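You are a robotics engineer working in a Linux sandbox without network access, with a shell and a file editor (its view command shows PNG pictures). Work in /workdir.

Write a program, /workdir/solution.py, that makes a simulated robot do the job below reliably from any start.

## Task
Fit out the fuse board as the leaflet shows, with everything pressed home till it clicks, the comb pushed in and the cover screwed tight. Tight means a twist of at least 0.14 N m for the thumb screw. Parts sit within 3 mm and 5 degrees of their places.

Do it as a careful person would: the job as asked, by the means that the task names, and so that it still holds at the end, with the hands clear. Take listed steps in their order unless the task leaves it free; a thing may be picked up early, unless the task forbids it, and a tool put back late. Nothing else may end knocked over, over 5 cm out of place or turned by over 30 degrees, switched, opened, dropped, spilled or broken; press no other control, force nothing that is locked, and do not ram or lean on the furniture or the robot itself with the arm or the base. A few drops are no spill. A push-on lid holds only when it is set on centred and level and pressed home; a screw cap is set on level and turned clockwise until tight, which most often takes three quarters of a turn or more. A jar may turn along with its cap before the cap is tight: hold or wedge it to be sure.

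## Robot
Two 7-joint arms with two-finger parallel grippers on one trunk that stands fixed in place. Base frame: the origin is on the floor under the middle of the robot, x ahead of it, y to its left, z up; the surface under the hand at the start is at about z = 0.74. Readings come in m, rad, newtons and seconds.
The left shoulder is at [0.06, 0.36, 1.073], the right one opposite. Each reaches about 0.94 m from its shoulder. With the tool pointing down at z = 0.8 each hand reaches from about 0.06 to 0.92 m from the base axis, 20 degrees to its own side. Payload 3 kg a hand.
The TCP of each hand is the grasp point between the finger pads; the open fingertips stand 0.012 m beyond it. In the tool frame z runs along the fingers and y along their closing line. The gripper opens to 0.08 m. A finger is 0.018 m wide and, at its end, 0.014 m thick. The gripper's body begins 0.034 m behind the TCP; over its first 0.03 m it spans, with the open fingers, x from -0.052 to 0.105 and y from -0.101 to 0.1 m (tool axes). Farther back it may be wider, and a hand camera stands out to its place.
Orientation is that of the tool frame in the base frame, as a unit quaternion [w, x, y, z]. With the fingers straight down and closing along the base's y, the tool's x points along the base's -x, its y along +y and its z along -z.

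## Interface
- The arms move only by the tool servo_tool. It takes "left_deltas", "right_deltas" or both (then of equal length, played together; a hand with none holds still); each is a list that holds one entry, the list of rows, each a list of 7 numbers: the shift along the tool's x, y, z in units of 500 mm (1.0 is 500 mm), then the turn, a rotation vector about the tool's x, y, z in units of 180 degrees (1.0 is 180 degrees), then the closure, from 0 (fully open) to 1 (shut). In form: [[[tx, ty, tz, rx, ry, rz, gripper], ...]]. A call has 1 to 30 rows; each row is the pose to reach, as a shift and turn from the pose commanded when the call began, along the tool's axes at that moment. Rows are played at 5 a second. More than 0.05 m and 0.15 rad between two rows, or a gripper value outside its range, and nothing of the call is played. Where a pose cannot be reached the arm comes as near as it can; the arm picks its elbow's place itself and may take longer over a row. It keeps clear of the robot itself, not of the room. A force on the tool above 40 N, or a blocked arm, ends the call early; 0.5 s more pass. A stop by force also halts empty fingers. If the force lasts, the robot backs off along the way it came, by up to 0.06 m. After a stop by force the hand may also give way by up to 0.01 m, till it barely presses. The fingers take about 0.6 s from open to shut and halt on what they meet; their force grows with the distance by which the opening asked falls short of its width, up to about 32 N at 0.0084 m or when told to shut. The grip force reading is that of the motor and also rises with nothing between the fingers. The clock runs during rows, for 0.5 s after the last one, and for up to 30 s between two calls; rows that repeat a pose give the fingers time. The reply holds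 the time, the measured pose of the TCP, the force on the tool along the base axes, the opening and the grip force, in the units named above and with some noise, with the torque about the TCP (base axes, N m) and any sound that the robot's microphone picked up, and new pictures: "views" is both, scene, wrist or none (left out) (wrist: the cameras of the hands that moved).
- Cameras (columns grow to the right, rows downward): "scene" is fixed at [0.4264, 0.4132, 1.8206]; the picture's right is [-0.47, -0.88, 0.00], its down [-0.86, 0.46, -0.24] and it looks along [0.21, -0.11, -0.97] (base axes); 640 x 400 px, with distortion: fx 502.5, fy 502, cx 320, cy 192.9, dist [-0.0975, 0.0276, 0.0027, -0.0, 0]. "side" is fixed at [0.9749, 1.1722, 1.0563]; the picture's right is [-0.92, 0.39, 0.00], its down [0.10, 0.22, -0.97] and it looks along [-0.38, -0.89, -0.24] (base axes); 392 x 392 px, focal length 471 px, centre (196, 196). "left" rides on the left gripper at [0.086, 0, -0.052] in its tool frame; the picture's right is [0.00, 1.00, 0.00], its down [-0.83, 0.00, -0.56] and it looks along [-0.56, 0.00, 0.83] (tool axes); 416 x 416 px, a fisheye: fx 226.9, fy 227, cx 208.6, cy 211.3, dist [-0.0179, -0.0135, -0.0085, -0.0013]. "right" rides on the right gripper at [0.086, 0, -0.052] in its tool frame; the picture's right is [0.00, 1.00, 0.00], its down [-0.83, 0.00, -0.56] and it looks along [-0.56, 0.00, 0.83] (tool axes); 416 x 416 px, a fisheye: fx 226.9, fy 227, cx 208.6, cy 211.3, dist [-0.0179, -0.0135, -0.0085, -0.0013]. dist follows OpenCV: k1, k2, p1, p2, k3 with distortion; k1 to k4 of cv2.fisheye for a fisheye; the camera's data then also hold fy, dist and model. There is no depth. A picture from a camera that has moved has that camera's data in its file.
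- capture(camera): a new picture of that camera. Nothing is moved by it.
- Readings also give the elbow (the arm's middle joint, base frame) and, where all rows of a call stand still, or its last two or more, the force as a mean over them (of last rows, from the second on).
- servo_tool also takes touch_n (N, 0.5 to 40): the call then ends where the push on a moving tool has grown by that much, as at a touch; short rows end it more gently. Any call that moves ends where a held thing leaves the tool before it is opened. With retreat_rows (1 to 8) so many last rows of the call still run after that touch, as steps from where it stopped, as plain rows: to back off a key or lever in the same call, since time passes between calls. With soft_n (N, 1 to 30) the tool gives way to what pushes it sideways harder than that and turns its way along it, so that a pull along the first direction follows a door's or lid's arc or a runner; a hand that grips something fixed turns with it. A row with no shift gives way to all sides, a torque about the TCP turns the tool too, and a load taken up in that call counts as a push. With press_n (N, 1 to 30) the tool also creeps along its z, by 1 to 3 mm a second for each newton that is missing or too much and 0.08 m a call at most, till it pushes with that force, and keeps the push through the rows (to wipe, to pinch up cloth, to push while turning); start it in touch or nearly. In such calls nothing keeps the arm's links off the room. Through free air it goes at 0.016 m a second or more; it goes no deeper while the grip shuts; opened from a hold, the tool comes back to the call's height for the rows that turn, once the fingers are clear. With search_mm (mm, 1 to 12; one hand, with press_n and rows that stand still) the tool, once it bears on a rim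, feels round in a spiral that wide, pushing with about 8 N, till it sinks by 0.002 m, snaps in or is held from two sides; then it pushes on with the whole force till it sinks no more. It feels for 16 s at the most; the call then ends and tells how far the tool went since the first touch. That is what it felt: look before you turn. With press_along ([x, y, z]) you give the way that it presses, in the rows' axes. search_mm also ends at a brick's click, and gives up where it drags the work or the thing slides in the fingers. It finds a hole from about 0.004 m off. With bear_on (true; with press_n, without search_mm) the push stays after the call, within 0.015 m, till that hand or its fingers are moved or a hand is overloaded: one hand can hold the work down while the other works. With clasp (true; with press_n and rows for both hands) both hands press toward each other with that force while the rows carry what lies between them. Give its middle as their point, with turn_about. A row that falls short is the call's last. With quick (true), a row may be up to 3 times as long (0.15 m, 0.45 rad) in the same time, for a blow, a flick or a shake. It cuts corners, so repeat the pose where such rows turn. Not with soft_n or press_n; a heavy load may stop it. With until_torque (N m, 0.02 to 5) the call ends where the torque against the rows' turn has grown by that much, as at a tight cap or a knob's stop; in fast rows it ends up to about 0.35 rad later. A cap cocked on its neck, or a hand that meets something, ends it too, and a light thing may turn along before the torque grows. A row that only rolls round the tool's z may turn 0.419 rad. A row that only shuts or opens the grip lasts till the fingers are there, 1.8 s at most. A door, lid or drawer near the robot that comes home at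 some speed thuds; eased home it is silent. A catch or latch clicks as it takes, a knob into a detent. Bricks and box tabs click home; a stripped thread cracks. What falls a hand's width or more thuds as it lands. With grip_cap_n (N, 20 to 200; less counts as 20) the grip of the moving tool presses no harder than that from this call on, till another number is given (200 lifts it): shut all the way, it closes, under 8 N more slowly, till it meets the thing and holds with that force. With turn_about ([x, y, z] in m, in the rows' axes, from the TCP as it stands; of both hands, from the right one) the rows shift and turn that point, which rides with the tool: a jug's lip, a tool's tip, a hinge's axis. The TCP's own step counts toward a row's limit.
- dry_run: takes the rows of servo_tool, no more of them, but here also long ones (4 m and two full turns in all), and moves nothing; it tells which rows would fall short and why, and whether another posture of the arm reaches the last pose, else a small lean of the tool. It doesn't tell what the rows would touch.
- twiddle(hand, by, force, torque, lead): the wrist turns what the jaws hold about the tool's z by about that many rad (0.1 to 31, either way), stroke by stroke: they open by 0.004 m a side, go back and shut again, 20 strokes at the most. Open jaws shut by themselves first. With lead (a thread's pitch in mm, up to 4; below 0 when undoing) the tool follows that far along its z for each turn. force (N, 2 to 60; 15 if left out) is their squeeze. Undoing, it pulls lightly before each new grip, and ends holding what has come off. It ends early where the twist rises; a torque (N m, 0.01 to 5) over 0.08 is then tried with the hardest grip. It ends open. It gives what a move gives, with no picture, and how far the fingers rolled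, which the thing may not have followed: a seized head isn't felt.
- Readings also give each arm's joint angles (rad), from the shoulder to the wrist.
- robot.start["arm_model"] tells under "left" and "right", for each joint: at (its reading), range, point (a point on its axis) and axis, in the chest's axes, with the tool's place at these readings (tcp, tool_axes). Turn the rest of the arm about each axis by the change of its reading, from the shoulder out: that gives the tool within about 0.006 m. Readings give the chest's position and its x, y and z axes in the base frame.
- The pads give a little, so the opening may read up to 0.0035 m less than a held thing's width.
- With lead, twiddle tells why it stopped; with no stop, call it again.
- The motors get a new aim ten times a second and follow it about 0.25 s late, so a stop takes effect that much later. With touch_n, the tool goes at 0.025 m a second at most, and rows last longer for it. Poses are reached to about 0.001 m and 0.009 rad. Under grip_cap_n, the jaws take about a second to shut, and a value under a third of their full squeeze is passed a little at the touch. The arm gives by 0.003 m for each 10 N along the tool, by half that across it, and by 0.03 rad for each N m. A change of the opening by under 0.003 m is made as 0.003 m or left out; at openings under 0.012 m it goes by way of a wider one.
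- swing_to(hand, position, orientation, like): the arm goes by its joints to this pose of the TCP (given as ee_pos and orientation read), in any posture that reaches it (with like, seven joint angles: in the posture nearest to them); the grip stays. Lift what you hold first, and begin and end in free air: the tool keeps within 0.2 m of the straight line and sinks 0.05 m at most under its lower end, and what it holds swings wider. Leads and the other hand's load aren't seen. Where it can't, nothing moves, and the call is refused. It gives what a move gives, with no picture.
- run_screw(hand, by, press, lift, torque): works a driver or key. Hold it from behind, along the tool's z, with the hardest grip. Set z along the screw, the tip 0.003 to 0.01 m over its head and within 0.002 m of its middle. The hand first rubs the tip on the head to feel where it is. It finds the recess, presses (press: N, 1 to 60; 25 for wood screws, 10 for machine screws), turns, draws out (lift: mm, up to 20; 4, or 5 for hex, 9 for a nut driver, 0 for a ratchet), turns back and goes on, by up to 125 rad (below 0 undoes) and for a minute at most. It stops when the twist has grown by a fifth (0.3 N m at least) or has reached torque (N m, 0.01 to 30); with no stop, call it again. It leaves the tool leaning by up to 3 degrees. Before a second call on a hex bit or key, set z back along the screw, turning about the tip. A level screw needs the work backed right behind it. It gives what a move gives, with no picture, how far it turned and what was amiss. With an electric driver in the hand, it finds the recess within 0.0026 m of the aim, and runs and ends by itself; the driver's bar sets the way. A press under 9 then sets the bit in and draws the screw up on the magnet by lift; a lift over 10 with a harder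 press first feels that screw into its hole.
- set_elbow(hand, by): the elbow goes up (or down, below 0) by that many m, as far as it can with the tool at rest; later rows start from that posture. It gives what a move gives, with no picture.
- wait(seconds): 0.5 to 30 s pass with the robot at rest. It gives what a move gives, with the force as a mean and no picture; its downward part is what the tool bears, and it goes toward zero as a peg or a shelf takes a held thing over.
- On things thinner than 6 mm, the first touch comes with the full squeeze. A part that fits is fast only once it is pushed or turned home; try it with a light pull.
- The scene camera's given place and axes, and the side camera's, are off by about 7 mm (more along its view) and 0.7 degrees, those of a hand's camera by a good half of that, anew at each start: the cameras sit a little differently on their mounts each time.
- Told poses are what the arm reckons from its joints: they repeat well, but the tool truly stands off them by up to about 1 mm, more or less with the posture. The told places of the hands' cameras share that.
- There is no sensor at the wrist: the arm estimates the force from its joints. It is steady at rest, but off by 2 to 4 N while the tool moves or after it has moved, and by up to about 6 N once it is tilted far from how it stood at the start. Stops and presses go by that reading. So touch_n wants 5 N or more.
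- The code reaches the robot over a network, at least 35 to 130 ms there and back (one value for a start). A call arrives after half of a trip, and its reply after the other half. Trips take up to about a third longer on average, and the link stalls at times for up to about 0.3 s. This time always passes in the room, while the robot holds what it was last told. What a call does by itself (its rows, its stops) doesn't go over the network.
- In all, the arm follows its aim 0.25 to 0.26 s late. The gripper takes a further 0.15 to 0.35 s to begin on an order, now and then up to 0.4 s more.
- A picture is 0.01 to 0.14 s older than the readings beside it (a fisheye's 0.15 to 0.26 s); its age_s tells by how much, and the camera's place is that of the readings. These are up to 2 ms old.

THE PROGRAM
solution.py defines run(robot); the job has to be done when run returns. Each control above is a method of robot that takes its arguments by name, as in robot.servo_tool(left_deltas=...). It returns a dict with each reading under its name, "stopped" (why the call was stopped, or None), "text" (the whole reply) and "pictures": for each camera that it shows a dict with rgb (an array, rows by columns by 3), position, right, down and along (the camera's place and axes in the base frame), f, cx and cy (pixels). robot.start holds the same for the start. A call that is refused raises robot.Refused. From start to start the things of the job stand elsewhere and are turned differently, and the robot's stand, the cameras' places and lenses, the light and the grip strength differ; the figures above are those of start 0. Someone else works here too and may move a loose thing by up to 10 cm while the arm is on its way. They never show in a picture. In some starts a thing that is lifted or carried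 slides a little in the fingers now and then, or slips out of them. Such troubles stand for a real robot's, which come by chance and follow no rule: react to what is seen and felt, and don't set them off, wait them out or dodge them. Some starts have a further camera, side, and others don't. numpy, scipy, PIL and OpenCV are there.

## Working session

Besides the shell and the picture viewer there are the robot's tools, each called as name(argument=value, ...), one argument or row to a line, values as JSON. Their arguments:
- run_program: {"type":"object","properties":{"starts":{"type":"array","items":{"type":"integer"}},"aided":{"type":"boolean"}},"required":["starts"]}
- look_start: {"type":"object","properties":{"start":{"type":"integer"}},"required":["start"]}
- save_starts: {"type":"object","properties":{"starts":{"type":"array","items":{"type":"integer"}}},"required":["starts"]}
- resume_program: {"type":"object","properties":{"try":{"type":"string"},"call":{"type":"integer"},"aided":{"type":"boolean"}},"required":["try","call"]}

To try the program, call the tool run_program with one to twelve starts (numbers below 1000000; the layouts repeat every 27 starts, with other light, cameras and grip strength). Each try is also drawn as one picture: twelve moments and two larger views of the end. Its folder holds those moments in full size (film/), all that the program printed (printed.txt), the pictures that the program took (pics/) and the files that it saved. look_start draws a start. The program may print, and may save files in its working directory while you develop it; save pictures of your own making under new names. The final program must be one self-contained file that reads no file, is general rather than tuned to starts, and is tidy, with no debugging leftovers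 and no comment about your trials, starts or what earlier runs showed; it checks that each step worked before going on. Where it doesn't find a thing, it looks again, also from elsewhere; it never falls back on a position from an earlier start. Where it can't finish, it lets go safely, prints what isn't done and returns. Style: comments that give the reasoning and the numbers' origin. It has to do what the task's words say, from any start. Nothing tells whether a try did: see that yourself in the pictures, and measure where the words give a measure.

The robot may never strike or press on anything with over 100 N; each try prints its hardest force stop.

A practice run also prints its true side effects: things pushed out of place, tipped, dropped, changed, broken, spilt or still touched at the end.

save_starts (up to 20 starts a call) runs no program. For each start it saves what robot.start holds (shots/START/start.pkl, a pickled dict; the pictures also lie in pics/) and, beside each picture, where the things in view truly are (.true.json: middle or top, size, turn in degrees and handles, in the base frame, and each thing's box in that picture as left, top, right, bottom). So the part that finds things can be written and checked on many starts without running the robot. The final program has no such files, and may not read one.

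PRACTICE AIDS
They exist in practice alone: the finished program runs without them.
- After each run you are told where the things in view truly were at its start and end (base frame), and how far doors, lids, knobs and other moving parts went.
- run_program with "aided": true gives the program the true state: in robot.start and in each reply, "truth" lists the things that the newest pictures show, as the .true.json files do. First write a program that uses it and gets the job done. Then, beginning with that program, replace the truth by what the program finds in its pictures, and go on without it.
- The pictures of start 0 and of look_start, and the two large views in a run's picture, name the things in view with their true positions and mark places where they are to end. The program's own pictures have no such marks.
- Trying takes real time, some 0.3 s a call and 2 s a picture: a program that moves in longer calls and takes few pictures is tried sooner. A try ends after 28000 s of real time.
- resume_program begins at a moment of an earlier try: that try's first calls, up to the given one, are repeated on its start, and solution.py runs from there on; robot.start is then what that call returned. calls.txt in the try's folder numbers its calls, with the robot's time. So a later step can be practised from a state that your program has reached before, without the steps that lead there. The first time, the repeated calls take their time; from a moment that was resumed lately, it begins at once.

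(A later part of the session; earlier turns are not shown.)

```bash
cd /workdir; cat src/40_camera.py; cat dev/dbg.py dev/mk.py dev/m6.py
```

```text
# --------------------------------------------------------------------------------------
# The hand camera.
# --------------------------------------------------------------------------------------

def tint(rgb):
    """Warmth, greenness and brightness, as logarithms: shading changes only the last."""
    red, green, blue = np.moveaxis(np.log(rgb + 10), -1, 0)
    return np.stack([red - blue, green - (red + blue) / 2, (red + green + blue) / 3], -1)


class Camera:
    """The fisheye lens, and what is learnt about the camera's seat and its colour cast."""

    def __init__(self, picture):
        self.focal = np.array([picture["f"], picture["fy"]])
        self.centre = np.array([picture["cx"], picture["cy"]])
        self.size = picture["rgb"].shape[0]
        # The lens law as a table; it is only trusted out to 62 degrees from the axis.
        self.angles = np.linspace(0, 62 * DEG, 400)
        self.radii = self.angles * (1 + sum(k * self.angles ** (2 * i + 2)
                                            for i, k in enumerate(picture["dist"])))
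        self.error = np.eye(4)
        self.gain = np.ones(3, np.float32)
        # Searching is done on a coarse grid of every second pixel.
        self.coarse = self.size // 2
        self.grid = np.dstack(np.meshgrid(*[np.arange(self.coarse) * 2.0] * 2)).reshape(-1, 2)
        self.grid_rays = self.rays(self.grid)

    def pixels(self, points):
        """Pixels of points in the camera's frame; far outside the picture for unseen ones."""
        sideways = np.hypot(points[..., 0], points[..., 1]) + 1e-12
        radius = np.interp(np.arctan2(sideways, points[..., 2]), self.angles, self.radii, right=9)
        return self.centre + self.focal * points[..., :2] * (radius / sideways)[..., None]

    def rays(self, pixels):
        flat = (pixels - self.centre) / self.focal
        radius = np.hypot(flat[..., :1], flat[..., 1:]) + 1e-12
        angle = np.interp(radius, self.radii, self.angles)
        return np.concatenate([flat / radius * np.sin(angle), np.cos(angle)], -1)


class View:
    """One picture of the hand camera. `body` is what moves with it, as (shape, pose)."""

    def __init__(self, camera, picture, body):
        self.camera, self.body = camera, body
        self.mask = self.mask_pose = None
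        self.rgb = np.asarray(picture["rgb"], np.float32)
        u, _, v = np.linalg.svd(np.transpose([picture["right"], picture["down"], picture["along"]]))
        self.told = pose(picture["position"], u @ v)

    @property
    def pose(self):
        return self.told @ self.camera.error

    def smooth(self):
        """The picture at the coarse grid's pixels, with less grain."""
        return cv2.GaussianBlur(self.rgb, (0, 0), 0.7)[::2, ::2].reshape(-1, 3)

    def match(self):
        """For each paint and coarse pixel: 1 if no paint fits it better, down to 0."""
        colour = tint(self.smooth * self.camera.gain)
        # A pixel that is washed out has lost its colour: it is white, whatever the gain.
        colour[self.smooth.min(1) > 235] = tint(RGB[PAINT["white"]])
        misfit = np.square((colour - tint(RGB)[:, None]) / SPREAD[:, None]).sum(2)
        cost = 3 * np.log1p(misfit / 6) + 0.3 * np.log(SPREAD / SPREAD[0]).sum(1)[:, None]
        # A colour that is far from every paint, like the floor's, fits none.
        return np.exp(np.minimum(cost.min(0), 2.2) - cost)

    def edginess(self):
        """For each coarse pixel: 1 on a clear edge, 0 on an even surface. Bright places have less
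        grain, so there a faint edge counts too: it is all that shows of white on white."""
        level = cv2.GaussianBlur(np.log(self.rgb * self.camera.gain + 10), (0, 0), 0.8)
        slope = np.hypot(cv2.Sobel(level, -1, 1, 0), cv2.Sobel(level, -1, 0, 1)).mean(2) / 8
        slope *= np.interp(level.min(2), np.log([100, 140]), (1, 2.2))
        return cv2.dilate(np.clip((slope - 0.015) / 0.04, 0, 1), np.ones((3, 3)))[::2, ::2].ravel()

    def sight(self):
        """How far each pixel sees before it meets the hand; 0 outside the lens's circle."""
        camera = self.camera
        if not np.array_equal(self.mask_pose, self.pose):
            body = [(shape, inverse(self.pose) @ T) for shape, T in self.body]
            depth = cast(body, np.zeros(3), camera.grid_rays)[0]
            depth[np.linalg.norm(camera.grid - camera.centre, axis=1) > 0.535 * camera.size] = 0
            depth = depth.reshape(camera.coarse, -1).astype(np.float32).repeat(2, 0).repeat(2, 1)
            self.mask, self.mask_pose = np.pad(cv2.erode(depth, np.ones((5, 5)))[3:-3, 3:-3], 3), self.pose
        return self.mask

    def find(self, points):
        """Pixels and distances of points in the camera's frame, and which ones are in sight."""
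        pixels = self.camera.pixels(points)
        whole = np.clip(pixels + 0.5, 0, self.camera.size - 1).astype(int)
        distance = np.linalg.norm(points, axis=-1)
        return pixels, distance, self.sight()[whole[..., 1], whole[..., 0]] > distance


def sample(image, pixels):
    flat = pixels.reshape(len(pixels), -1, 2).astype(np.float32)
    return cv2.remap(image, flat, None, cv2.INTER_LINEAR).reshape(*pixels.shape[:-1], -1)


# --------------------------------------------------------------------------------------
# Fitting a shape's edges to pictures.
# --------------------------------------------------------------------------------------

class Edges:
    """The edge points of a shape that one picture should show, with their expected contrast."""

    def __init__(self, view, shape, T, others):
        self.view = view
        to_camera = inverse(view.pose)
        points = apply(to_camera @ T, shape.points)
        pixels, distance, seen = view.find(points)
        step = shape.along @ (to_camera @ T)[:3, :3].T * distance[:, None] * 1e-3
        along = view.camera.pixels(points + step) - pixels
        # Edges that point at the camera have no usable direction in the picture.
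        keep = np.flatnonzero(seen & (np.linalg.norm(along, axis=1) > 0.3e-3 * view.camera.focal[0]))
        along = unit(along[keep])
        across = along[:, ::-1] * (1, -1)
        rays = view.camera.rays(pixels[keep] + across * np.array([0, -0.7, 0.7])[:, None, None])
        things = [(s, to_camera @ X) for s, X in [(shape, T), *others]]
        depth, paint, _ = (a.reshape(3, -1) for a in cast(things, np.zeros(3), rays.reshape(-1, 3)))
        shown = depth[0] > distance[keep] - 0.5 * MM
        paint = np.where(paint == NOTHING, PAINT["wood"], paint)[:, shown]
        self.points = shape.points[keep[shown]]
        self.along, self.across = along[shown], across[shown]
        # Shading changes brightness by a third or so, hence only more than that is expected.
        contrast = LOG_RGB[paint[2]] - LOG_RGB[paint[1]]
        contrast -= np.clip(contrast.mean(1, keepdims=True), -0.3, 0.3)
        self.signed = np.linalg.norm(contrast, axis=1) > 0.12
        self.contrast = unit(contrast)

    def measure(self, T, reach):
        """Per point: the offset in pixels to the picture's edge, that edge's weight, and how
        the offset changes with a shift of the point in the base frame."""
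        view = self.view
        camera_pose = view.pose
        points = apply(inverse(camera_pose) @ T, self.points)
        pixels = view.camera.pixels(points)
        steps = np.arange(-reach - 1, reach + 1.01, 0.5)
        strip = (pixels[:, None, None] + steps[:, None, None] * self.across[:, None, None]
                 + np.array([-1.2, 0, 1.2])[:, None] * self.along[:, None, None])
        profile = sample(view.rgb, strip).mean(2)
        slope = (profile[:, 2:] - profile[:, :-2]) / (0.85 * profile.mean(1, keepdims=True) + 25)
        response = np.where(self.signed[:, None], np.einsum("nsc,nc->ns", slope, self.contrast),
                            0.6 * np.linalg.norm(slope, axis=2))
        before, middle, after = response[:, :-2], response[:, 1:-1], response[:, 2:]
        peaks = np.where((middle >= before) & (middle > after), middle, 0)
        steps = steps[2:-2]
        best = np.arange(len(peaks)), (peaks * np.exp(-(steps / reach) ** 2)).argmax(1)
        bend = 2 * middle[best] - before[best] - after[best] + 1e-9
        offset = steps[best[1]] + 0.25 * np.clip((after[best] - before[best]) / bend, -1, 1)
        weight = np.clip((peaks[best] - 0.02) / 0.1, 0, 1)
        moved = view.camera.pixels(points[:, None] + 1e-5 * camera_pose[:3, :3]) - pixels[:, None]
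        return offset, weight, np.einsum("nkc,nc->nk", moved, self.across) / 1e-5


def twist_rows(points, gradient, frame):
    """Change of each offset with a small shift and turn of the points in the given frame."""
    gradient = gradient @ frame[:3, :3]
    return np.c_[gradient, np.cross(apply(inverse(frame), points), gradient)]


def robust(offset, weight, reach):
    """Weights for least squares: edges are good to about 0.8 px, and stray ones fade out."""
    return weight / (1 + (offset / (0.3 * reach)) ** 2) / 0.8 ** 2


# How far a pose may move in a fit (x, y, z in m, then turns in rad).
LYING = (0.02, 0.02, 1e-5, 1e-5, 1e-5, 0.3)
LOOSE = (0.02, 0.02, 0.02, 0.3, 0.3, 0.3)


def fit(shape, T, views, others=(), slack=LYING, frame=None, reaches=(4, 3, 2, 1.5, 1.5)):
    """The pose near T that lays the shape's edges on those of the pictures.

    `slack` holds in `frame`: the base's axes at the shape's middle, unless one is given.
    """
    frame = pose(apply(T, shape.middle)) if frame is None else frame
    prior = np.diag(1 / np.square(slack))
    start, change = T, np.zeros(6)
    for round_, reach in enumerate(reaches):
        if round_ % 2 == 0:
            edges = [e for e in (Edges(v, shape, T, others) for v in views) if len(e.points)]
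        normal, pull = prior.copy(), -prior @ change
        for e in edges:
            offset, weight, gradient = e.measure(T, reach)
            rows = twist_rows(apply(T, e.points), gradient, frame)
            weight = robust(offset, weight, reach)
            normal += rows.T @ (rows * weight[:, None])
            pull += rows.T @ (weight * offset)
        change += np.linalg.solve(normal, pull)
        T = frame @ pose(change[:3], change[3:]) @ inverse(frame) @ start
    return T


def calibrate(camera, shape, T, views, others=()):
    """Finds the camera's true seat together with the pose of a level thing seen from all sides."""
    # The task gives the seat's error as about 4 mm and 0.4 degrees, and as more along the view.
    prior = np.diag(1 / np.square([0.02, 0.02, 1e-5, 1e-5, 1e-5, 0.1] + [0.004, 0.004, 0.012] + [0.007] * 3))
    for reach in (24, 24, 20, 20, 16, 16, 12, 12, 8, 8, 6, 4, 3, 2, 2, 1.5, 1.5):
        frame = pose(T[:3, 3])
        normal = prior.copy()
        pull = -prior @ np.r_[np.zeros(6), camera.error[:3, 3], turn_of(camera.error)]
        for view in views:
            e = Edges(view, shape, T, others)
            if len(e.points):
                offset, weight, gradient = e.measure(T, reach)
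                points = apply(T, e.points)
                rows = np.c_[twist_rows(points, gradient, frame), -twist_rows(points, gradient, view.pose)]
                weight = robust(offset, weight, reach)
                normal += rows.T @ (rows * weight[:, None])
                pull += rows.T @ (weight * offset)
        change = np.linalg.solve(normal, pull)
        T = frame @ pose(change[:3], change[3:6]) @ inverse(frame) @ T
        camera.error = camera.error @ pose(change[6:9], change[9:])
    return T

# ---- development only
import pickle, time, traceback, base64, zlib, builtins
np.set_printoptions(precision=1, suppress=True, linewidth=220)
class Dbg: robot=None; truth=[]; n=0; k=0; clock=0; log=None; t0=time.time(); snaps=True; part=''
def mm(T): return np.r_[T[:3,3]*1e3, turn_of(T)/DEG].round(1)
def out(line,show=False):
    if Dbg.log is None: Dbg.log=open('log.txt','w')
    Dbg.log.write(line+'\n'); Dbg.log.flush()
    if show: builtins.print(line)
def print(*a): Dbg.sb=getattr(Dbg,'sb',0)+1; out(f'#{Dbg.n} !! '+' '.join(map(str,a)).replace('Setback: the ','').replace('Setback: ','')[:900],a[0]=='END')
def note(*a,show=False,save=None,**k):
    out(f'#{Dbg.n} '+' '.join(map(str,a))+' '+' '.join(f'{n}={round(float(v),2) if isinstance(v,(float,np.floating)) else v}' for n,v in k.items()),show)
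    if save: save_state(save,str(sum(p.home for p in save.parts)))
def snap(views,shape,T,others=(),count=1,k=2):
    for view in views[-count:]:
        im=cv2.resize(view.rgb[...,::-1].astype(np.uint8),None,fx=k,fy=k,interpolation=cv2.INTER_CUBIC)
        e=Edges(view,shape,T,others)
        if len(e.points):
            o,w,_=e.measure(T,2)
            for p,oo,ww in zip(view.camera.pixels(apply(inverse(view.pose)@T,e.points)),o,w):
                cv2.circle(im,tuple(int(x) for x in ((p+.5)*k-.5)*8),5,(0,255,0) if ww>.2 and abs(oo)<1 else (255,0,255),-1,cv2.LINE_AA,3)
        Dbg.k+=1; cv2.imwrite(f'fit_{Dbg.n:04d}_{Dbg.k:03d}.jpg',im[::-1,::-1],[cv2.IMWRITE_JPEG_QUALITY,85])
def keep(job,views,point):
    st=state_of(job); st['views']=[dict(rgb=v.rgb.astype(np.uint8),told=v.told,tool=v.body[0][1],opening=job.arm.opening) for v in views]; st['point']=point; st['truth']=Dbg.truth
    pickle.dump(st,open(f'review_{Dbg.n:04d}.pkl','wb'))
class Spy:
    def __init__(s,robot): s.r=robot; s.start=robot.start; s.Refused=robot.Refused; Dbg.truth=robot.start.get('truth',[])
    def __getattr__(s,name):
        f=getattr(s.r,name)
        def call(**k):
            r=f(**k); Dbg.n+=1
            if r.get('pictures') and 'truth' in r: Dbg.truth=r['truth']
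            if 'clock' in r:
                Dbg.clock=r['clock']
                side='right' if 'right_deltas' in k or k.get('hand')=='right' else 'left'
                extra=[l[:150] for l in r['text'].split('\n') if l and not l.startswith(('left_','right_','chest','left j','right j','clock','stops so far'))]
                extra=[l.replace('the force on the tool changed by as much as was asked','TOUCH')[:(36 if 'changed by' in l else 110)].replace('stopped in row','row').replace('(left hand)','') for l in extra]
                out(f"   {Dbg.n} {name[:5]} {side[0]} t{r['clock']:.0f} {' '.join(f'{a}={b}' for a,b in k.items() if 'deltas' not in a and a not in ('press_along','hand','soft_n'))} p{np.array(r[side+'_ee_pos'])*1e3} f{np.array(r.get(side+'_mean force',r[side+'_force']))} o{r[side+'_opening']*1e3:.1f} j{np.array(r[side+'_joint angles'])[[2,4,6]]} {extra or ''}")
            return r
        return call
def state_of(job):
    return dict(start={k:v for k,v in job.robot.start.items() if k in ('arm_model','chest position','chest axes')},pic={k:v for k,v in job.robot.start['pictures']['left'].items() if k in ('f','fy','cx','cy','dist')},n=Dbg.n,err=job.camera.error,gain=job.camera.gain,bench=None if job.bench is None else dict(job.bench.__dict__),
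      things=[(t.pose,t.guess,getattr(t,'home',None)) for t in (job.box,job.leaflet,job.rack,*job.parts)],closure=job.arm.closure,held=job.parts.index(job.held) if job.held else None,in_hand=job.in_hand,lent=job.parts.index(job.lent) if job.lent else None,in_helper=job.in_helper)
def save_state(job,name):
    pickle.dump(state_of(job),open(f'state_{name}.pkl','wb')); note('STATE',name,real=time.time()-Dbg.t0)
def load_state(job,st):
    Dbg.n=st['n']; job.camera.error=st['err']; job.camera.gain=st['gain']; job.arm.closure=st['closure']
    job.bench=Bench.__new__(Bench); job.bench.__dict__.update(st['bench'])
    for t,(T,l,h) in zip((job.box,job.leaflet,job.rack,*job.parts),st['things']):
        t.pose,t.guess=T,(l if np.ndim(l)!=1 else shift(*(l-t.shape.middle)))
        if h: t.join_box()
    if st['held'] is not None: job.held,job.in_hand=job.parts[st['held']],st['in_hand']
def make_job(robot):
    spy=Spy(robot); st=pickle.loads(zlib.decompress(base64.b64decode(STATE))) if STATE else None
    if st: spy.start={**robot.start,**st['start'],'pictures':{'left':{**st['pic'],'rgb':np.zeros((416,416,3))}}}
    job=Job(spy)
    if st: load_state(job,st)
    return job
def run(robot):
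    job=make_job(robot)
    try:
        setup(job); job.work(); job.stand_clear()
    except KeyboardInterrupt: print('END','cut OK',f'real {time.time()-Dbg.t0:.0f} setbacks',getattr(Dbg,'sb',0)); return
    except Exception: print(traceback.format_exc()[-900:].replace('\n',' | '))
    left=[p.name for p in job.parts if not p.home]
    print('END', left[:1], f'real {time.time()-Dbg.t0:.0f} setbacks',getattr(Dbg,'sb',0))
import sys,glob,base64,zlib,pickle
# mk.py main.py [run_start state]
txt=''.join(open(f).read() for f in sorted(glob.glob('src/[1-8]*.py')))+open('dev/dbg.py').read()
st=''
if len(sys.argv)>2:
    d=glob.glob(f'runs/{sys.argv[2]}*')[0]; raw=open(f'{d}/state_{sys.argv[3]}.pkl','rb').read(); st=base64.b64encode(zlib.compress(raw)).decode()
    n=pickle.loads(raw)['n']; calls=open(f'{d}/calls.txt').read().split('\n'); print(d,'state at',n,[c for c in calls if c and abs(int(c.split()[0])-n)<2])
txt+=f'STATE={st!r}\n'+open(sys.argv[1]).read()
open('solution.py','w').write(txt); compile(txt,'s','exec')
def setup(job):
    global STEPS; STEPS=40
    def tighten(screw): note('skip tighten')
    if SKIP: job.tighten=tighten
    seed=int(abs(np.array(job.robot.start['left_ee_pos'])@[1e4,1e5,1e6]))+SALT
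    rng=np.random.default_rng(seed)
    todo=set(rng.permutation(list(GROUP))[:COUNT].tolist()); note('GROUP',sorted(todo))
    job.last=max(todo) if CUT else 99
    early={k for k in sorted(todo) if rng.uniform()<EARLY}
    arm=job.arm; follow=arm.follow; step=job.step
    def stepping(part):
        if job.parts.index(part)>job.last: raise KeyboardInterrupt
        step(part)
    job.step=stepping
    def dropping(poses,*a,**k):
        part=job.held
        if part and job.parts.index(part) in todo and len(poses)>3:
            lifting=poses[-1][2,3]-arm.pose[2,3]>0.05 and np.linalg.norm((poses[-1]-arm.pose)[:2,3])<0.16 and apart(poses[-1],arm.pose)[1]<0.01
            if lifting and job.parts.index(part) not in early: return follow(poses,*a,**k)
            todo.discard(job.parts.index(part))
            share=rng.uniform(0.5,1.1) if lifting else rng.uniform(0.15,1.3)
            way=list(poses[:int(len(poses)*min(share,1))]) or [arm.pose]
            servo=job.robot.servo_tool
            def opening(left_deltas):
                rows=left_deltas[0]
                if len(rows)<20 or rows[-1]==rows[-2]:
                    rows=rows+[list(rows[-1])]
                    for row in rows[-3:]: row[6]=max(0,1-(arm.opening+0.012)/0.08)
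                return servo(left_deltas=[rows])
            job.robot.servo_tool=opening
            try: follow(way)
            finally: del job.robot.servo_tool
            note('DROP',part.name,'lift' if lifting else 'carry',box=mm(inverse(job.box.pose)@arm.pose@job.in_hand)[:3].round())
            arm.grip(0); raise Setback('dropped')
        return follow(poses,*a,**k)
    arm.follow=dropping
SKIP=True; EARLY=0.3
GROUP=range(12,20); COUNT=6; CUT=True; SALT=0
```

```bash
cd /workdir; cat src/75_plan.py
```

```text
# --------------------------------------------------------------------------------------
# Choosing grips.
# --------------------------------------------------------------------------------------

LEANS = np.array([0, -10, 10, -20, 20, -32, 32, -45, 45, -58, 58]) * DEG
ROLLS = 0, -10, 10, -20, 20  # degrees
PLAYS = (7 * MM, 0), (4 * MM, 0.3), (2.5 * MM, 0.8)  # between an open finger and its part, with the cost
TIGHT = 1 * MM  # the hand is placed to within that
BACK = shift(z=-0.14)  # from this far back, a hand can roll without touching the other one
# Costs are in one currency: 1 is about as bad as leaning the tool by 25 degrees.
REGRIP = 4  # for setting a part down on its way, to take it another way round
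BLOCKER = 5  # for first taking another part out of the way
HANDOVER = 8  # for lending a part to the right hand, to take it back another way round

# `grasp` is the tool in the part's frame, once the fingers have rolled the part by `roll`.
# `target` is the pose that it can then be brought to.
Hold = collections.namedtuple("Hold", "cost grasp width opening roll target blocker", defaults=[None] * 6)


def lean_cost(axes):
    """For a tool with these axes: upright is best, and the fingers have to close sideways."""
    lean = np.arccos(np.clip(-axes[..., 2, 2], -1, 1))
    return np.where((lean < 60 * DEG) & (abs(axes[..., 2, 1]) < 0.6), (lean / (30 * DEG)) ** 2 + 0.5 * lean, np.inf)


def reach_cost(scene, tool):
    """For the arm's posture at this pose and on the way down to it."""
    postures = [scene.arm.posture(T) for T in (tool, scene.above(tool))]
    if any(joints is None for joints in postures):
        return np.inf
    # The forearm and the wrist, about 65 mm in radius, have to stay clear of the things too.
    elbow, wrist = scene.arm.forward(postures[0])[1][3:5]
    links = np.linspace(elbow, wrist, 8)
    near = scene.solids() if links[:, 2].min() < scene.cruise() + 0.065 else [(scene.leaflet.shape, scene.leaflet.pose)]
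    if min(links[:, 2].min() - BENCH, *(s.distances(apply(inverse(T), links)).min() for s, T in near)) < 0.065:
        return np.inf
    return 4 * max(0, 0.8 - min(joints[3] for joints in postures))


class Room:
    """The room for the hand among some things. The loose ones, but for one, could be taken away.

    The hand has to stay `tight` from them, less the depth by which it may graze them from above.
    """

    def __init__(self, things, but=None, tight=TIGHT, graze=0):
        self.least = tight - graze
        self.loose = [t for t in things if t.loose and t is not but]
        self.levels = [(Relief([(t.shape, t.pose) for t in some], gap), cost) for some, gap, cost in (
            ([t for t in things if t is not but], 3.5 * MM, 1), (things, tight, BLOCKER),
            ([t for t in things if t not in self.loose], tight, np.inf))]

    def costs(self, opening, axes, places):
        hand = hand_shape(round(opening / MM))
        costs = np.zeros(len(places))
        for relief, cost in self.levels:
            open_ = np.flatnonzero(costs > 0) if cost > BLOCKER else np.arange(len(places))
            costs[open_[relief.headroom(hand, axes, places[open_]) < self.least]] = cost
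        return costs

    def cost(self, opening, tool):
        return self.costs(opening, tool[:3, :3], tool[None, :3, 3])[0]

    def blocker(self, opening, tool):
        """The loose thing that is most in the way of the hand at this pose, if any."""
        if self.cost(opening, tool) < BLOCKER:
            return None
        hand = hand_shape(round(opening / MM))
        return min(self.loose, key=lambda t: Relief([(t.shape, t.pose)], TIGHT).headroom(
            hand, tool[:3, :3], tool[None, :3, 3])[0])


def approaches(part, T, rolls=(0,)):
    """For a part at this pose, per direction of the tool: its axes, the part's width, places with
    their costs, and the roll. Central and upright grips cost least, and one that has failed more.

    Closing fingers can roll a thin part by a few degrees, so the hand need not be square to it.
    """
    up = T[2, :3]
    for faces, side, lean in itertools.product(part.faces, SIDES, LEANS):
        axes, middle = faces.axes(-up, side, lean), shift(*faces.points.mean(0))
        lever = np.linalg.norm(np.cross(faces.points - part.shape.middle, up), axis=1)
        costs = faces.cost + faces.costs(axes, part.shape) + (lever - lever.min()) / (15 * MM)
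        usable = np.isfinite(costs)
        for angle in rolls if faces.width < 25 * MM else (0,):
            roll = middle @ spin(*angle * DEG * unit(np.cross(faces.closing, up))) @ inverse(middle)
            tool = T @ roll @ pose(part.shape.middle, axes)
            cost = abs(angle) / 6 + lean_cost(tool[:3, :3])
            if usable.any() and np.isfinite(cost):
                yield axes, faces.width, faces.points[usable], costs[usable] + cost + 2 * part.failures(tool), roll


def seats(part):
    """(cost, pose) of each way in which the part may be let go at its place."""
    return [(cost, part.place() @ entry @ twin) for cost, entry in part.entries for twin in part.twins]


def on_spot(shape, spot, turn):
    """The pose of a shape that is turned this way and touches the bench, with its middle over the spot."""
    T = pose(spot, turn[:3, :3]) @ shift(*-shape.middle)
    return shift(z=BENCH - apply(T, shape.corners)[:, 2].min()) @ T


def stopovers(scene, part, rests):
    """(cost, pose) of the part on the bare bench, in each of several (cost, turn) and on two spots:
    well clear of all things, far from the edge, easy to reach, and near where it is."""
    bench, shape, size = scene.bench, part.shape, (scene.bench.SIZE,) * 2
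    free = Relief(scene.solids(part) + scene.reserved, bench.STEP).at(bench.points) == 0
    # The leaflet hides what is behind it.
    free &= apply(inverse(scene.leaflet.pose), bench.points)[:, 1] < 0
    maps = np.float32(np.dstack([ndimage.distance_transform_edt(free.reshape(size)) * bench.STEP, bench.room.reshape(size)]))
    reach = np.linalg.norm(bench.points[:, :2] - scene.arm.points[0, :2], axis=1)
    effort = 0.7 * np.maximum(abs(reach - 0.58) - 0.14, 0) + 0.06 * np.linalg.norm(bench.points - part.middle(), axis=1)
    targets = []
    for (cost, rest), yaw in itertools.product(rests, range(0, 360, 90)):
        turn = spin(z=heading(bench.frame) + yaw * DEG) @ rest
        cells = np.rint(apply(turn, shape.skin[0] - shape.middle)[:, :2] / bench.STEP).astype(int)
        half = abs(cells).max()
        footprint = np.zeros((2 * half + 1,) * 2, np.uint8)
        footprint[tuple((cells + half).T)] = 1
        clear, room = cv2.erode(maps, footprint).reshape(-1, 2).T
        # The hand's body reaches 0.1 m to the sides.
        worth = np.where(np.minimum(clear, room) > 0, clear.clip(0, 0.1) + 2 * room.clip(0, 0.07) - effort, -np.inf)
        for extra in (0, 0.5):
            if worth.max() > -np.inf:
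                spot = bench.points[worth.argmax()]
                targets.append((REGRIP + part.stopovers + cost + extra, on_spot(shape, spot, turn)))
                worth[np.linalg.norm(bench.points - spot, axis=1) < 0.08] = -np.inf
    return targets


def anywhere(scene, part):
    """The stopovers of a part that only has to be out of the way: it may lie on any side."""
    return stopovers(scene, part, part.rests + [(3, lie) for lie in part.lies[1:]])


def plan(scene, part, targets, graze=0):
    """The best Hold to bring a part to one of several (cost, pose). If there is none, its cost is endless."""
    if not part.keyed:
        # A round part can be gripped at any turn: one pair of its faces is set level and square to the arm.
        axis, reach = part.pose[:3, 2], part.pose[:3, 3] - scene.arm.points[0]
        across = unit(np.cross(axis, reach if abs(axis[2]) > 0.95 else UP))
        part.pose = pose(part.pose[:3, 3], np.c_[across, np.cross(axis, across), axis])
    ways = list(approaches(part, part.pose, ROLLS))
    here, there = Room(scene.known(), part, graze=graze), Room(scene.known(part), graze=graze)

    @functools.cache
    def pick(i):
        """Per place of a direction: its cost with the room around it, and the best opening."""
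        axes, width, points, costs, roll = ways[i]
        T = part.pose @ roll
        if reach_cost(scene, T @ pose(points[costs.argmin()], axes)) == np.inf:
            return costs + np.inf, None
        where = T[:3, :3] @ axes, apply(T, points)
        openings = np.minimum([width + 2 * play for play, _ in PLAYS], 0.08)
        room = np.array([here.costs(opening, *where) + extra for opening, (_, extra) in zip(openings, PLAYS)])
        # On their way to the faces, the fingers may not meet anything either.
        return costs + np.maximum(room.min(0), there.costs(width + 4 * MM, *where)), openings[room.argmin(0)]

    best = Hold(np.inf)
    extras, turns = np.array([extra for extra, _ in targets]), np.array([T[:3, :3] for _, T in targets])
    bounds = np.array([costs.min() + extras + lean_cost(turns.reshape(-1, 3, 3) @ axes) for axes, _, _, costs, _ in ways])
    for i, k in zip(*np.unravel_index(bounds.argsort(None), (len(ways), len(targets)))):
        least = bounds[i, k]
        if least >= best.cost - 0.2:
            break
        (axes, width, points, plain, roll), (costs, openings), T = ways[i], pick(i), targets[k][1]
        costs = costs + least - plain.min()
        hopeful = np.flatnonzero(costs < best.cost)
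        if len(hopeful):
            costs = costs[hopeful] + there.costs(width + 2 * LET_GO, T[:3, :3] @ axes, apply(T, points[hopeful]))
            j = hopeful[costs.argmin()]
            grasp = pose(points[j], axes)
            if costs.min() < best.cost:
                cost = costs.min() + reach_cost(scene, part.pose @ roll @ grasp) + reach_cost(scene, T @ grasp)
                if cost < best.cost:
                    best = Hold(cost, grasp, width, openings[j], roll, T)
    if best.grasp is None:
        return best
    tool = part.pose @ best.roll @ best.grasp
    return best._replace(blocker=here.blocker(best.opening, tool) or there.blocker(best.width + 4 * MM, tool)
                         or there.blocker(best.width + 2 * LET_GO, best.target @ best.grasp))


def gaps(opening, axes, places, shape, T):
    """How far a hand with these axes stays from a shape at T, at each of the places."""
    hand, there = hand_shape(round(opening / MM)), inverse(T)
    mine = apply(there, places[:, None] + hand.points[::3] @ axes.T)
    its = (apply(T, shape.points[::3]) - places[:, None]) @ axes
    return np.minimum(*(s.distances(points.reshape(-1, 3)).min(0).reshape(len(places), -1).min(1)
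                        for s, points in ((shape, mine), (hand, its))))


def beside(part, ways, *others):
    """The cheapest Hold, of ways like those of `approaches`, that leaves room for the other hand
    in each of these Holds. Both hands come from above, so they point 75 to 145 degrees apart."""
    best = Hold(np.inf)
    for axes, width, points, costs in sorted(ways, key=lambda way: way[3].min()):
        if all(np.cos(146 * DEG) < axes[:, 2] @ other.grasp[:3, 2] < np.cos(74 * DEG) for other in others):
            opening = min(width + 2 * PLAYS[0][0], 0.08)
            hands = [(hand_shape(round(other.opening / MM)), other.grasp, 3 * TIGHT) for other in others]
            for shape, T, least in hands + [(part.shape, np.eye(4), 0)]:
                points, costs = points[costs < best.cost], costs[costs < best.cost]
                if len(costs):
                    gap = gaps(opening, axes, points, shape, T) - least
                    costs = np.where(gap > 0, costs + np.maximum(0, 3 * MM - gap) / (3 * MM), np.inf)
            if len(costs) and costs.min() < best.cost:
                best = Hold(costs.min(), pose(points[costs.argmin()], axes), width, opening)
    return best


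def final_ways(scene, part):
    """Like `approaches`, for the grips with which the part can be put in its place."""
    room, ways = Room(scene.known(part)), []
    for extra, T in seats(part):
        for axes, width, points, costs, _ in approaches(part, T):
            crowding = room.costs(width + 2 * LET_GO, T[:3, :3] @ axes, apply(T, points))
            if crowding.min() < BLOCKER:
                points, costs = points[crowding < BLOCKER], (costs + crowding)[crowding < BLOCKER]
                ways.append((axes, width, points, costs + extra + reach_cost(scene, T @ pose(points[costs.argmin()], axes))))
    return sorted(ways, key=lambda way: way[3].min())


def plan_loan(scene, part, first):
    """The right hand's best Hold on a part that the left hand has in one Hold and needs in another."""
    ways = []
    for faces, side, turn in itertools.product(part.faces, SIDES, np.arange(0, 360, 22.5)):
        axes = faces.axes(np.roll(faces.closing, 1), side, turn * DEG)
        lever = np.linalg.norm(faces.points - part.shape.middle, axis=1)
        ways.append((axes, faces.width, faces.points, faces.costs(axes, part.shape) + lever / (50 * MM)))
    best, least = Hold(np.inf), beside(part, ways, first).cost
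    for axes, width, points, costs in final_ways(scene, part):
        if least + costs.min() < best.cost - 0.5:
            last = Hold(costs.min(), pose(points[costs.argmin()], axes), width, min(width + 2 * PLAYS[0][0], 0.08))
            loan = beside(part, ways, first, last)
            if loan.cost + last.cost < best.cost:
                best = loan._replace(cost=loan.cost + last.cost)
    return best


def meeting(scene, left, right):
    """A pose of a part over the bench at which hands with these grasps lean toward each other."""
    points, leaflet = scene.bench.points + (scene.cruise() + 0.1 - BENCH) * UP, scene.leaflet
    # Both arms are at ease half a metre ahead. If it should fall, it has to land on the bench.
    spot = points[np.argmax(scene.bench.margin(points).clip(-1, 0.15) - 0.5 * np.linalg.norm(points[:, :2] - (0.5, 0), axis=1)
                            + leaflet.shape.distances(apply(inverse(leaflet.pose), points))[0].clip(0, 0.22))]
    down, across = unit(left[:3, 2] + right[:3, 2]), unit(right[:3, 2] - left[:3, 2])
    level = pose(turn=[np.cross(down, across), across, -down]) @ shift(*-(left[:3, 3] + right[:3, 3]) / 2)
    relief = Relief(scene.solids(), 5 * MM)
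    for tilt, yaw in itertools.product((0, 15, -15, 30, -30), (0, -25, 25)):
        T = shift(*spot) @ spin(z=yaw * DEG) @ spin(y=tilt * DEG) @ level
        if all(arm.posture(tool) is not None and relief.headroom(hand_shape(80), tool[:3, :3], tool[None, :3, 3])[0] > 5 * MM
               for arm, grasp in ((scene.arm, left), (scene.helper, right)) for tool in (T @ grasp, T @ grasp @ BACK)):
            return T
    raise NoWay("the hands cannot meet")


def grip_room(scene, part, steps):
    """For the part after each of the steps: the hand's headroom in the roomiest grip, up to 4 mm."""
    relief = Relief([(t.shape, t.pose) for t in scene.known() if not t.loose], TIGHT)
    best = np.full(len(steps), -np.inf)
    for axes, width, points, costs, roll in approaches(part, part.pose, ROLLS):
        T = part.pose @ roll
        places = apply(T, points)
        places = places[np.argsort(costs - places[:, 2] / MM)[:3]]
        if scene.arm.posture(pose(places[0], T[:3, :3] @ axes)) is not None:
            hand, cramped = hand_shape(round(width / MM) + 8), np.flatnonzero(best < 4 * MM)
            room = relief.headroom(hand, T[:3, :3] @ axes, (steps[cramped, None] + places).reshape(-1, 3))
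            best[cramped] = np.maximum(best[cramped], room.reshape(-1, len(places)).max(1))
    return np.minimum(best, 4 * MM)


def plan_drag(scene, part):
    """For a part that cannot be gripped: a pose of the shut fingers on its top, a step toward a place
    where the hand has more room, and the headroom there."""
    shape, T, hand = part.shape, part.pose, hand_shape(0)
    others, own = Relief(scene.solids(part), 0.25 * MM), Relief([(shape, T)], 0.25 * MM)
    # It may slide along what it touches, but it cannot climb.
    ways = COMPASS @ spin(z=heading(scene.box.pose))[:3, :3].T
    paths = np.arange(0, 33)[:, None] * 5 * MM * ways[:, None]
    headroom = others.headroom(shape, T[:3, :3], T[:3, 3] + paths.reshape(-1, 3)).reshape(len(ways), -1)
    free = np.minimum.accumulate(headroom, 1) > min(headroom[0, 0], 0) - 1.5 * MM
    free &= scene.bench.margin(part.middle() + paths) > min(shape.radius, scene.bench.margin(part.middle()))
    steps = paths[free & np.isin(np.arange(33), (2, 4, 7, 11, 16, 23, 32))]
    rooms = grip_room(scene, part, steps)
    top = apply(T, shape.skin[0])
    top = top[top[:, 2] - BENCH > own.at(top) - 2.5 * MM][:80]
    # A little chance is mixed in, so that a drag that did nothing is not just repeated.
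    worth = rooms - 0.02 * abs(np.linalg.norm(steps, axis=1) - 35 * MM) + scene.chance.uniform(0, MM, len(steps))
    others = Relief(scene.solids(part), TIGHT)
    for k in np.argsort(-worth)[:20]:
        for lean, yaw in itertools.product(LEANS[:9], range(0, 360, 30)):
            axes = (spin(z=heading(scene.box.pose) + yaw * DEG) @ DOWN @ spin(y=lean))[:3, :3]
            places = top - own.headroom(hand, axes, top)[:, None] * UP
            for share in np.linspace(0, 1, 7):
                places = places[others.headroom(hand, axes, places + share * steps[k]) > 2 * MM]
            if len(places):
                tool = pose(min(places, key=lambda p: np.linalg.norm((p - part.middle())[:2])), axes)
                if reach_cost(scene, tool) + reach_cost(scene, shift(*steps[k]) @ tool) < np.inf:
                    return tool, steps[k], rooms[k]
    return None, None, -np.inf
```

```bash
cd /workdir; cat dev/off.py dev/holdlib.py; cat /tmp/h2.py; cat /tmp/h3.py; cat /tmp/b1.py; sed -n 1,120p src/20_shapes.py
```

```text
# offline helpers
import sys,glob,json,pickle,time
for _f in sorted(glob.glob('/workdir/src/[1-8]*.py')): exec(compile(open(_f).read(),_f,'exec'))
STATE=''
exec(open('/workdir/dev/dbg.py').read())
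import builtins; print=builtins.print
def out(line,show=False):
    if VERBOSE: builtins.print(line)
VERBOSE=False
def snap(*a,**k): pass
def keep(*a): pass
sys.path.insert(0,'/workdir/dev')
from mont import mont
STARTS=[0,1,2,3,4,5,8,11,13,16,17,21]
class Fake:
    Refused=KeyError
    def __init__(s,n=0): s.start=pickle.load(open(f'/workdir/shots/{n}/start.pkl','rb'))
def job_from(path):
    st=pickle.load(open(path,'rb')); r=Fake(); r.start={**r.start,**st['start'],'pictures':{'left':{**st['pic'],'rgb':np.zeros((416,416,3))}}}
    job=Job(r); load_state(job,st)
    V=[View(job.camera,dict(rgb=v['rgb'],position=v['told'][:3,3],right=v['told'][:3,0],down=v['told'][:3,1],along=v['told'][:3,2]),[(hand_shape(round(v['opening']/MM),False),v['tool'])]) for v in st.get('views',[])]
    return job,V,st
def draw(view,things,others=(),k=2):
    im=cv2.resize(view.rgb[...,::-1].astype(np.uint8),None,fx=k,fy=k,interpolation=cv2.INTER_CUBIC)
    for i,(s,T) in enumerate(things):
        e=Edges(view,s,T,things[:i]+things[i+1:]+list(others))
        if not len(e.points): continue
        o,w,_=e.measure(T,2)
        for p,oo,ww in zip(view.camera.pixels(apply(inverse(view.pose)@T,e.points)),o,w):
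            cv2.circle(im,tuple(int(x) for x in ((p+.5)*k-.5)*8),5,(0,255,0) if ww>.2 and abs(oo)<1 else (255,0,255),-1,cv2.LINE_AA,3)
    return im[::-1,::-1].copy()
def pic_views(d,cam,first=0,last=9999,opening=80):
    """views from a run's pics folder"""
    V=[]
    for f in sorted(glob.glob(f'{d}/pics/*_left.json'),key=lambda x:int(x.split('/')[-1].split('_')[0])):
        n=int(f.split('/')[-1].split('_')[0])
        if not first<=n<=last: continue
        j=json.load(open(f)); j['rgb']=cv2.imread(f[:-5]+'.png')[...,::-1]
        told=pose(j['position'],np.transpose([j['right'],j['down'],j['along']]))
        seat=pose((0.086,0,-0.052),np.transpose([[0,1,0],[-0.829,0,-0.559],[-0.559,0,0.829]]))
        v=View(cam,j,[(hand_shape(opening,False),told@inverse(seat))]); v.n=n; V.append(v)
    return V
exec(open('/workdir/dev/off.py').read())
CASES=pickle.load(open('/workdir/dev/holdset.pkl','rb'))
_jobs={}
def load_case(c):
    if c['state'] not in _jobs:
        _jobs.clear(); _jobs[c['state']]=job_from(c['state'])[0]
    job=_jobs[c['state']]; part=[p for p in job.parts if p.name==c['name']][0]
    d=c['pic'].split('/pics')[0].split('/fit_')[0]
    raw=c['pic'].endswith('png')
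    j=json.load(open(c['pic'][:-4]+'.json' if raw else sorted(glob.glob(d+'/pics/*_left.json'))[0]))
    im=cv2.imread(c['pic'])
    if not raw:
        im=im[::-1,::-1].copy(); a=im.astype(int); med=cv2.medianBlur(im,7).astype(int)
        dots=abs((a[...,1]-(a[...,0]+a[...,2])/2)-(med[...,1]-(med[...,0]+med[...,2])/2))>9
        im=cv2.inpaint(im,cv2.dilate(dots.astype(np.uint8),np.ones((2,2))),2,cv2.INPAINT_TELEA)
        im=cv2.resize(im,None,fx=.5,fy=.5,interpolation=cv2.INTER_AREA)
    j['rgb']=im[...,::-1]
    told=pose(j['position'],np.transpose([j['right'],j['down'],j['along']]))
    seat=pose((0.086,0,-0.052),np.transpose([[0,1,0],[-0.829,0,-0.559],[-0.559,0,0.829]]))
    tool=told@inverse(seat)
    view=View(job.camera,j,[(hand_shape(round(c['opening']),False),tool)])
    known=job.solids(part) if raw else []
    job.arm.pose=tool; job.arm.opening=c['opening']*MM; job.held=part; job.in_hand=inverse(c['grasp'])
    return job,part,view,tool,known
exec(open('/workdir/dev/holdlib.py').read())
res=[]
for c in CASES[int(sys.argv[1])::2]:
    job,part,view,tool,known=load_case(c); E0=tool@job.in_hand; t0=time.time(); shape=part.shape
    search=Search([view],known); T,slid=job.find_held(search,shape,tool,E0,GRIPPED); t=time.time()-t0
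    res.append(dict(id=c['id'],name=c['name'],old=c['slid'],slid=slid,mv=mm(inverse(tool)@T@inverse(job.in_hand)),s=search.edge_support(shape,T),m=search.merit(shape,T),g=search.colour_gain(shape,T)[0],t=t,raw=c['pic'].endswith('png')))
    if slid or c['slid'] or res[-1]['s']<0.45: cv2.imwrite(f"/tmp/hs_{c['id']}.png",draw(view,[(part.shape,T)],known,1.5))
pickle.dump(res,open(f'/tmp/h2_{sys.argv[1]}.pkl','wb'))
import pickle,numpy as np,collections
R=pickle.load(open('/tmp/h2_0.pkl','rb'))+pickle.load(open('/tmp/h2_1.pkl','rb'))
k=lambda r:r['name'].split()[-1] if not r['name'][-1].isdigit() else r['name'].split()[-2]
G=collections.defaultdict(list)
for r in R: G[k(r)].append(r)
for n,g in G.items():
    s=np.array([r['s'] for r in g]); print(n,len(g),'support pct',np.percentile(s,[0,2,10,50]).round(2),'gain',np.percentile([r['g'] for r in g],[0,2,10,50]).round(2),'t',np.mean([r['t'] for r in g]).round(2),'slid',sum(r['slid'] for r in g),'old',sum(r['old'] for r in g))
for r in sorted(R,key=lambda r:r['id']):
    if r['slid'] or r['s']+r['g']<0.65 or (r['name']=='cover' and r['old']): print(r['id'],r['name'][:12],'raw' if r['raw'] else 'jpg','old' if r['old'] else '   ','SLID' if r['slid'] else '    ',r['mv'][[0,2,4]].round(),f"s{r['s']:.2f} g{r['g']:.2f}")
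exec(open('/workdir/dev/off.py').read())
def views_at(d,calls,job):
    caps=[int(l.split()[0]) for l in open(d+'/calls.txt') if 'capture' in l]
    fs=sorted(glob.glob(f'{d}/pics/*_left.json'),key=lambda x:int(x.split('/')[-1].split('_')[0]))
    ns=[int(fs[caps.index(c)+1].split('/')[-1].split('_')[0]) for c in calls]
    return [pic_views(d,job.camera,n,n,40)[0] for n in ns]
if __name__=='__main__':
  for s in (27,28,29,30,31,32,33,34):
    d=f'runs/030_start{s}'; job=job_from(d+'/state_13.pkl')[0]; n=pickle.load(open(d+'/state_13.pkl','rb'))['n']
    caps=[int(l.split()[0]) for l in open(d+'/calls.txt') if 'capture' in l]; c=[x for x in caps if x>n][:2]
    V=views_at(d,c,job); box=job.box; print(s,'err',mm(job.camera.error))
    for name,vs in (('a',V[:1]),('b',V[1:]),('both',V)):
        S=Search(vs,job.solids(box)); T=S.refine(box.shape,box.pose,LYING,(12,9,6,4,3,2,1.5,1.5,1.5)); T2=S.refine(box.shape,T,LOOSE,(4,3,2,1.5,1.5,1.5))
        print('   ',name,mm(inverse(box.pose)@T)[[0,1,5]],round(S.edge_support(box.shape,T),2),'loose',mm(inverse(box.pose)@T2),round(S.edge_support(box.shape,T2),2))
# --------------------------------------------------------------------------------------
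# Shapes: unions of painted convex solids, given in millimetres.
# --------------------------------------------------------------------------------------

# Median RGB of each material in the hand camera's pictures, once the bench's wood is scaled
# to its value here, and the spread of its warmth, greenness and brightness (see `tint`).
PAINTS = {
    "wood": ((120, 103, 80), (0.07, 0.025, 0.35)),
    "white": ((180, 181, 174), (0.05, 0.020, 0.33)),
    "case": ((103, 105, 106), (0.04, 0.020, 0.33)),
    "steel": ((89, 91, 90), (0.04, 0.020, 0.25)),
    "grey": ((71, 73, 75), (0.05, 0.020, 0.20)),
    "black": ((33, 33, 32), (0.09, 0.030, 0.28)),
    "blue": ((38, 67, 128), (0.35, 0.070, 0.30)),
    "green": ((44, 99, 59), (0.18, 0.180, 0.30)),
    "red": ((137, 40, 41), (0.25, 0.140, 0.28)),
    "yellow": ((171, 128, 26), (0.45, 0.180, 0.28)),
    "orange": ((182, 85, 28), (0.30, 0.100, 0.30)),
    "copper": ((96, 55, 31), (0.20, 0.050, 0.35)),
    "brass": ((94, 81, 56), (0.28, 0.090, 0.33)),
    "block": ((118, 86, 58), (0.08, 0.030, 0.30)),
}
# These two carry print, so they may show any colour and any edge. The label is black, but glossy.
PAINTS.update(paper=PAINTS["white"], label=((45, 45, 44), (0.09, 0.030, 0.5)))
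PAINT = {name: i for i, name in enumerate(PAINTS)}
PRINTED = PAINT["paper"], PAINT["label"]
RGB, SPREAD = (np.array(column, np.float32) for column in zip(*PAINTS.values()))
LOG_RGB = np.log(RGB + 10)
NOTHING = -1


def prism(outline, axis, low, high, paint, sharp=True):
    """A convex counter-clockwise outline drawn out along an axis (0, 1 or 2).

    The outline is in the two axes that follow that axis. Without `sharp`, the outline stands
    for a round one, whose lengthwise edges only count where they form the silhouette.
    """
    a = np.asarray(outline, float) * MM
    b = np.roll(a, -1, 0)
    order = np.argsort([(axis + 1) % 3, (axis + 2) % 3, axis])

    def lift(flat, level):
        return np.c_[flat, np.full(len(flat), level)][:, order]

    side = unit(np.c_[b[:, 1] - a[:, 1], a[:, 0] - b[:, 0]])
    normals = np.r_[lift(side, 0), [-np.eye(3)[axis], np.eye(3)[axis]]]
    offsets = np.r_[(side * a).sum(1), -low * MM, high * MM]
    starts = np.r_[lift(a, low * MM), lift(a, high * MM), lift(a, low * MM)]
    ends = np.r_[lift(b, low * MM), lift(b, high * MM), lift(a, high * MM)]
    if not sharp:
        starts, ends = starts[:-len(a)], ends[:-len(a)]
    return normals, offsets, starts, ends, PAINT[paint]


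def block(xs, ys, zs, paint):
    (x0, x1), (y0, y1) = sorted(xs), sorted(ys)
    return prism([(x0, y0), (x1, y0), (x1, y1), (x0, y1)], 2, zs[0], zs[1], paint)


def disc(x, y, radius, zs, paint, sides=12):
    turns = (np.arange(sides) + 0.5) * 2 * np.pi / sides
    outline = (x, y) + radius / np.cos(np.pi / sides) * np.c_[np.cos(turns), np.sin(turns)]
    return prism(outline, 2, zs[0], zs[1], paint, sharp=False)


def shifted(solid, step):
    normals, offsets, starts, ends, paint = solid
    return normals, offsets + normals @ step, starts + step, ends + step, paint


def span(middle, width):
    return middle - width / 2, middle + width / 2


def inlay(level):
    """Heights of a thin solid that only repaints the face at this level."""
    return level - 0.5, level + 0.01


class Shape:
    """Convex solids with points along the edges of their union. Later solids repaint.

    `mark` is the paint that tells the shape from others of the same form.
    """

    def __init__(self, solids, step=3.0, mark=None):
        self.solids, self.mark = solids, PAINT.get(mark)
        self.paints = np.array([s[4] for s in solids])
        # Solids with equally many faces are worked on together.
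        sizes = np.array([len(s[1]) for s in solids])
        self.groups = [(members, *(np.array([solids[i][k] for i in members], np.float32) for k in (0, 1)))
                       for members in (np.flatnonzero(sizes == size) for size in np.unique(sizes))]
        starts = np.concatenate([s[2] for s in solids])
        ends = np.concatenate([s[3] for s in solids])
        self.corners = starts
        self.low, self.high = starts.min(0), starts.max(0)
        self.middle = (self.low + self.high) / 2
        self.radius = np.linalg.norm(self.high - self.middle)

        lengths = np.linalg.norm(ends - starts, axis=1)
        counts = np.where(lengths < 0.8 * MM, 0, np.maximum(1, lengths // (step * MM))).astype(int)
        edge = np.repeat(np.arange(len(counts)), counts)
        share = np.concatenate([(np.arange(n) + 0.5) / n for n in counts if n])
        points = starts[edge] + (ends - starts)[edge] * share[:, None]
        along = unit(ends - starts)[edge]
        # A true edge has air beside it, and either a crease or a change of paint.
        u = unit(np.cross(along, (0.31, 0.57, 0.76)))
        v = np.cross(along, u)
        ring = np.array([self.paint_at(points + 0.15 * MM * (np.cos(t) * u + np.sin(t) * v))
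                         for t in np.arange(12) * np.pi / 6])
        air = (ring == NOTHING).sum(0)
        mixed = ring.max(0) != np.where(ring == NOTHING, 99, ring).min(0)
        keep = np.flatnonzero((air > 0) & ((abs(air - 6) > 1) | mixed))
        self.points, self.along = points[keep], along[keep]

    def skin(self):
        """Points all over the outside, their paints, and the sides from which they show."""
        found = []
        step = np.clip(self.radius / 25, 1 * MM, 4 * MM)
```

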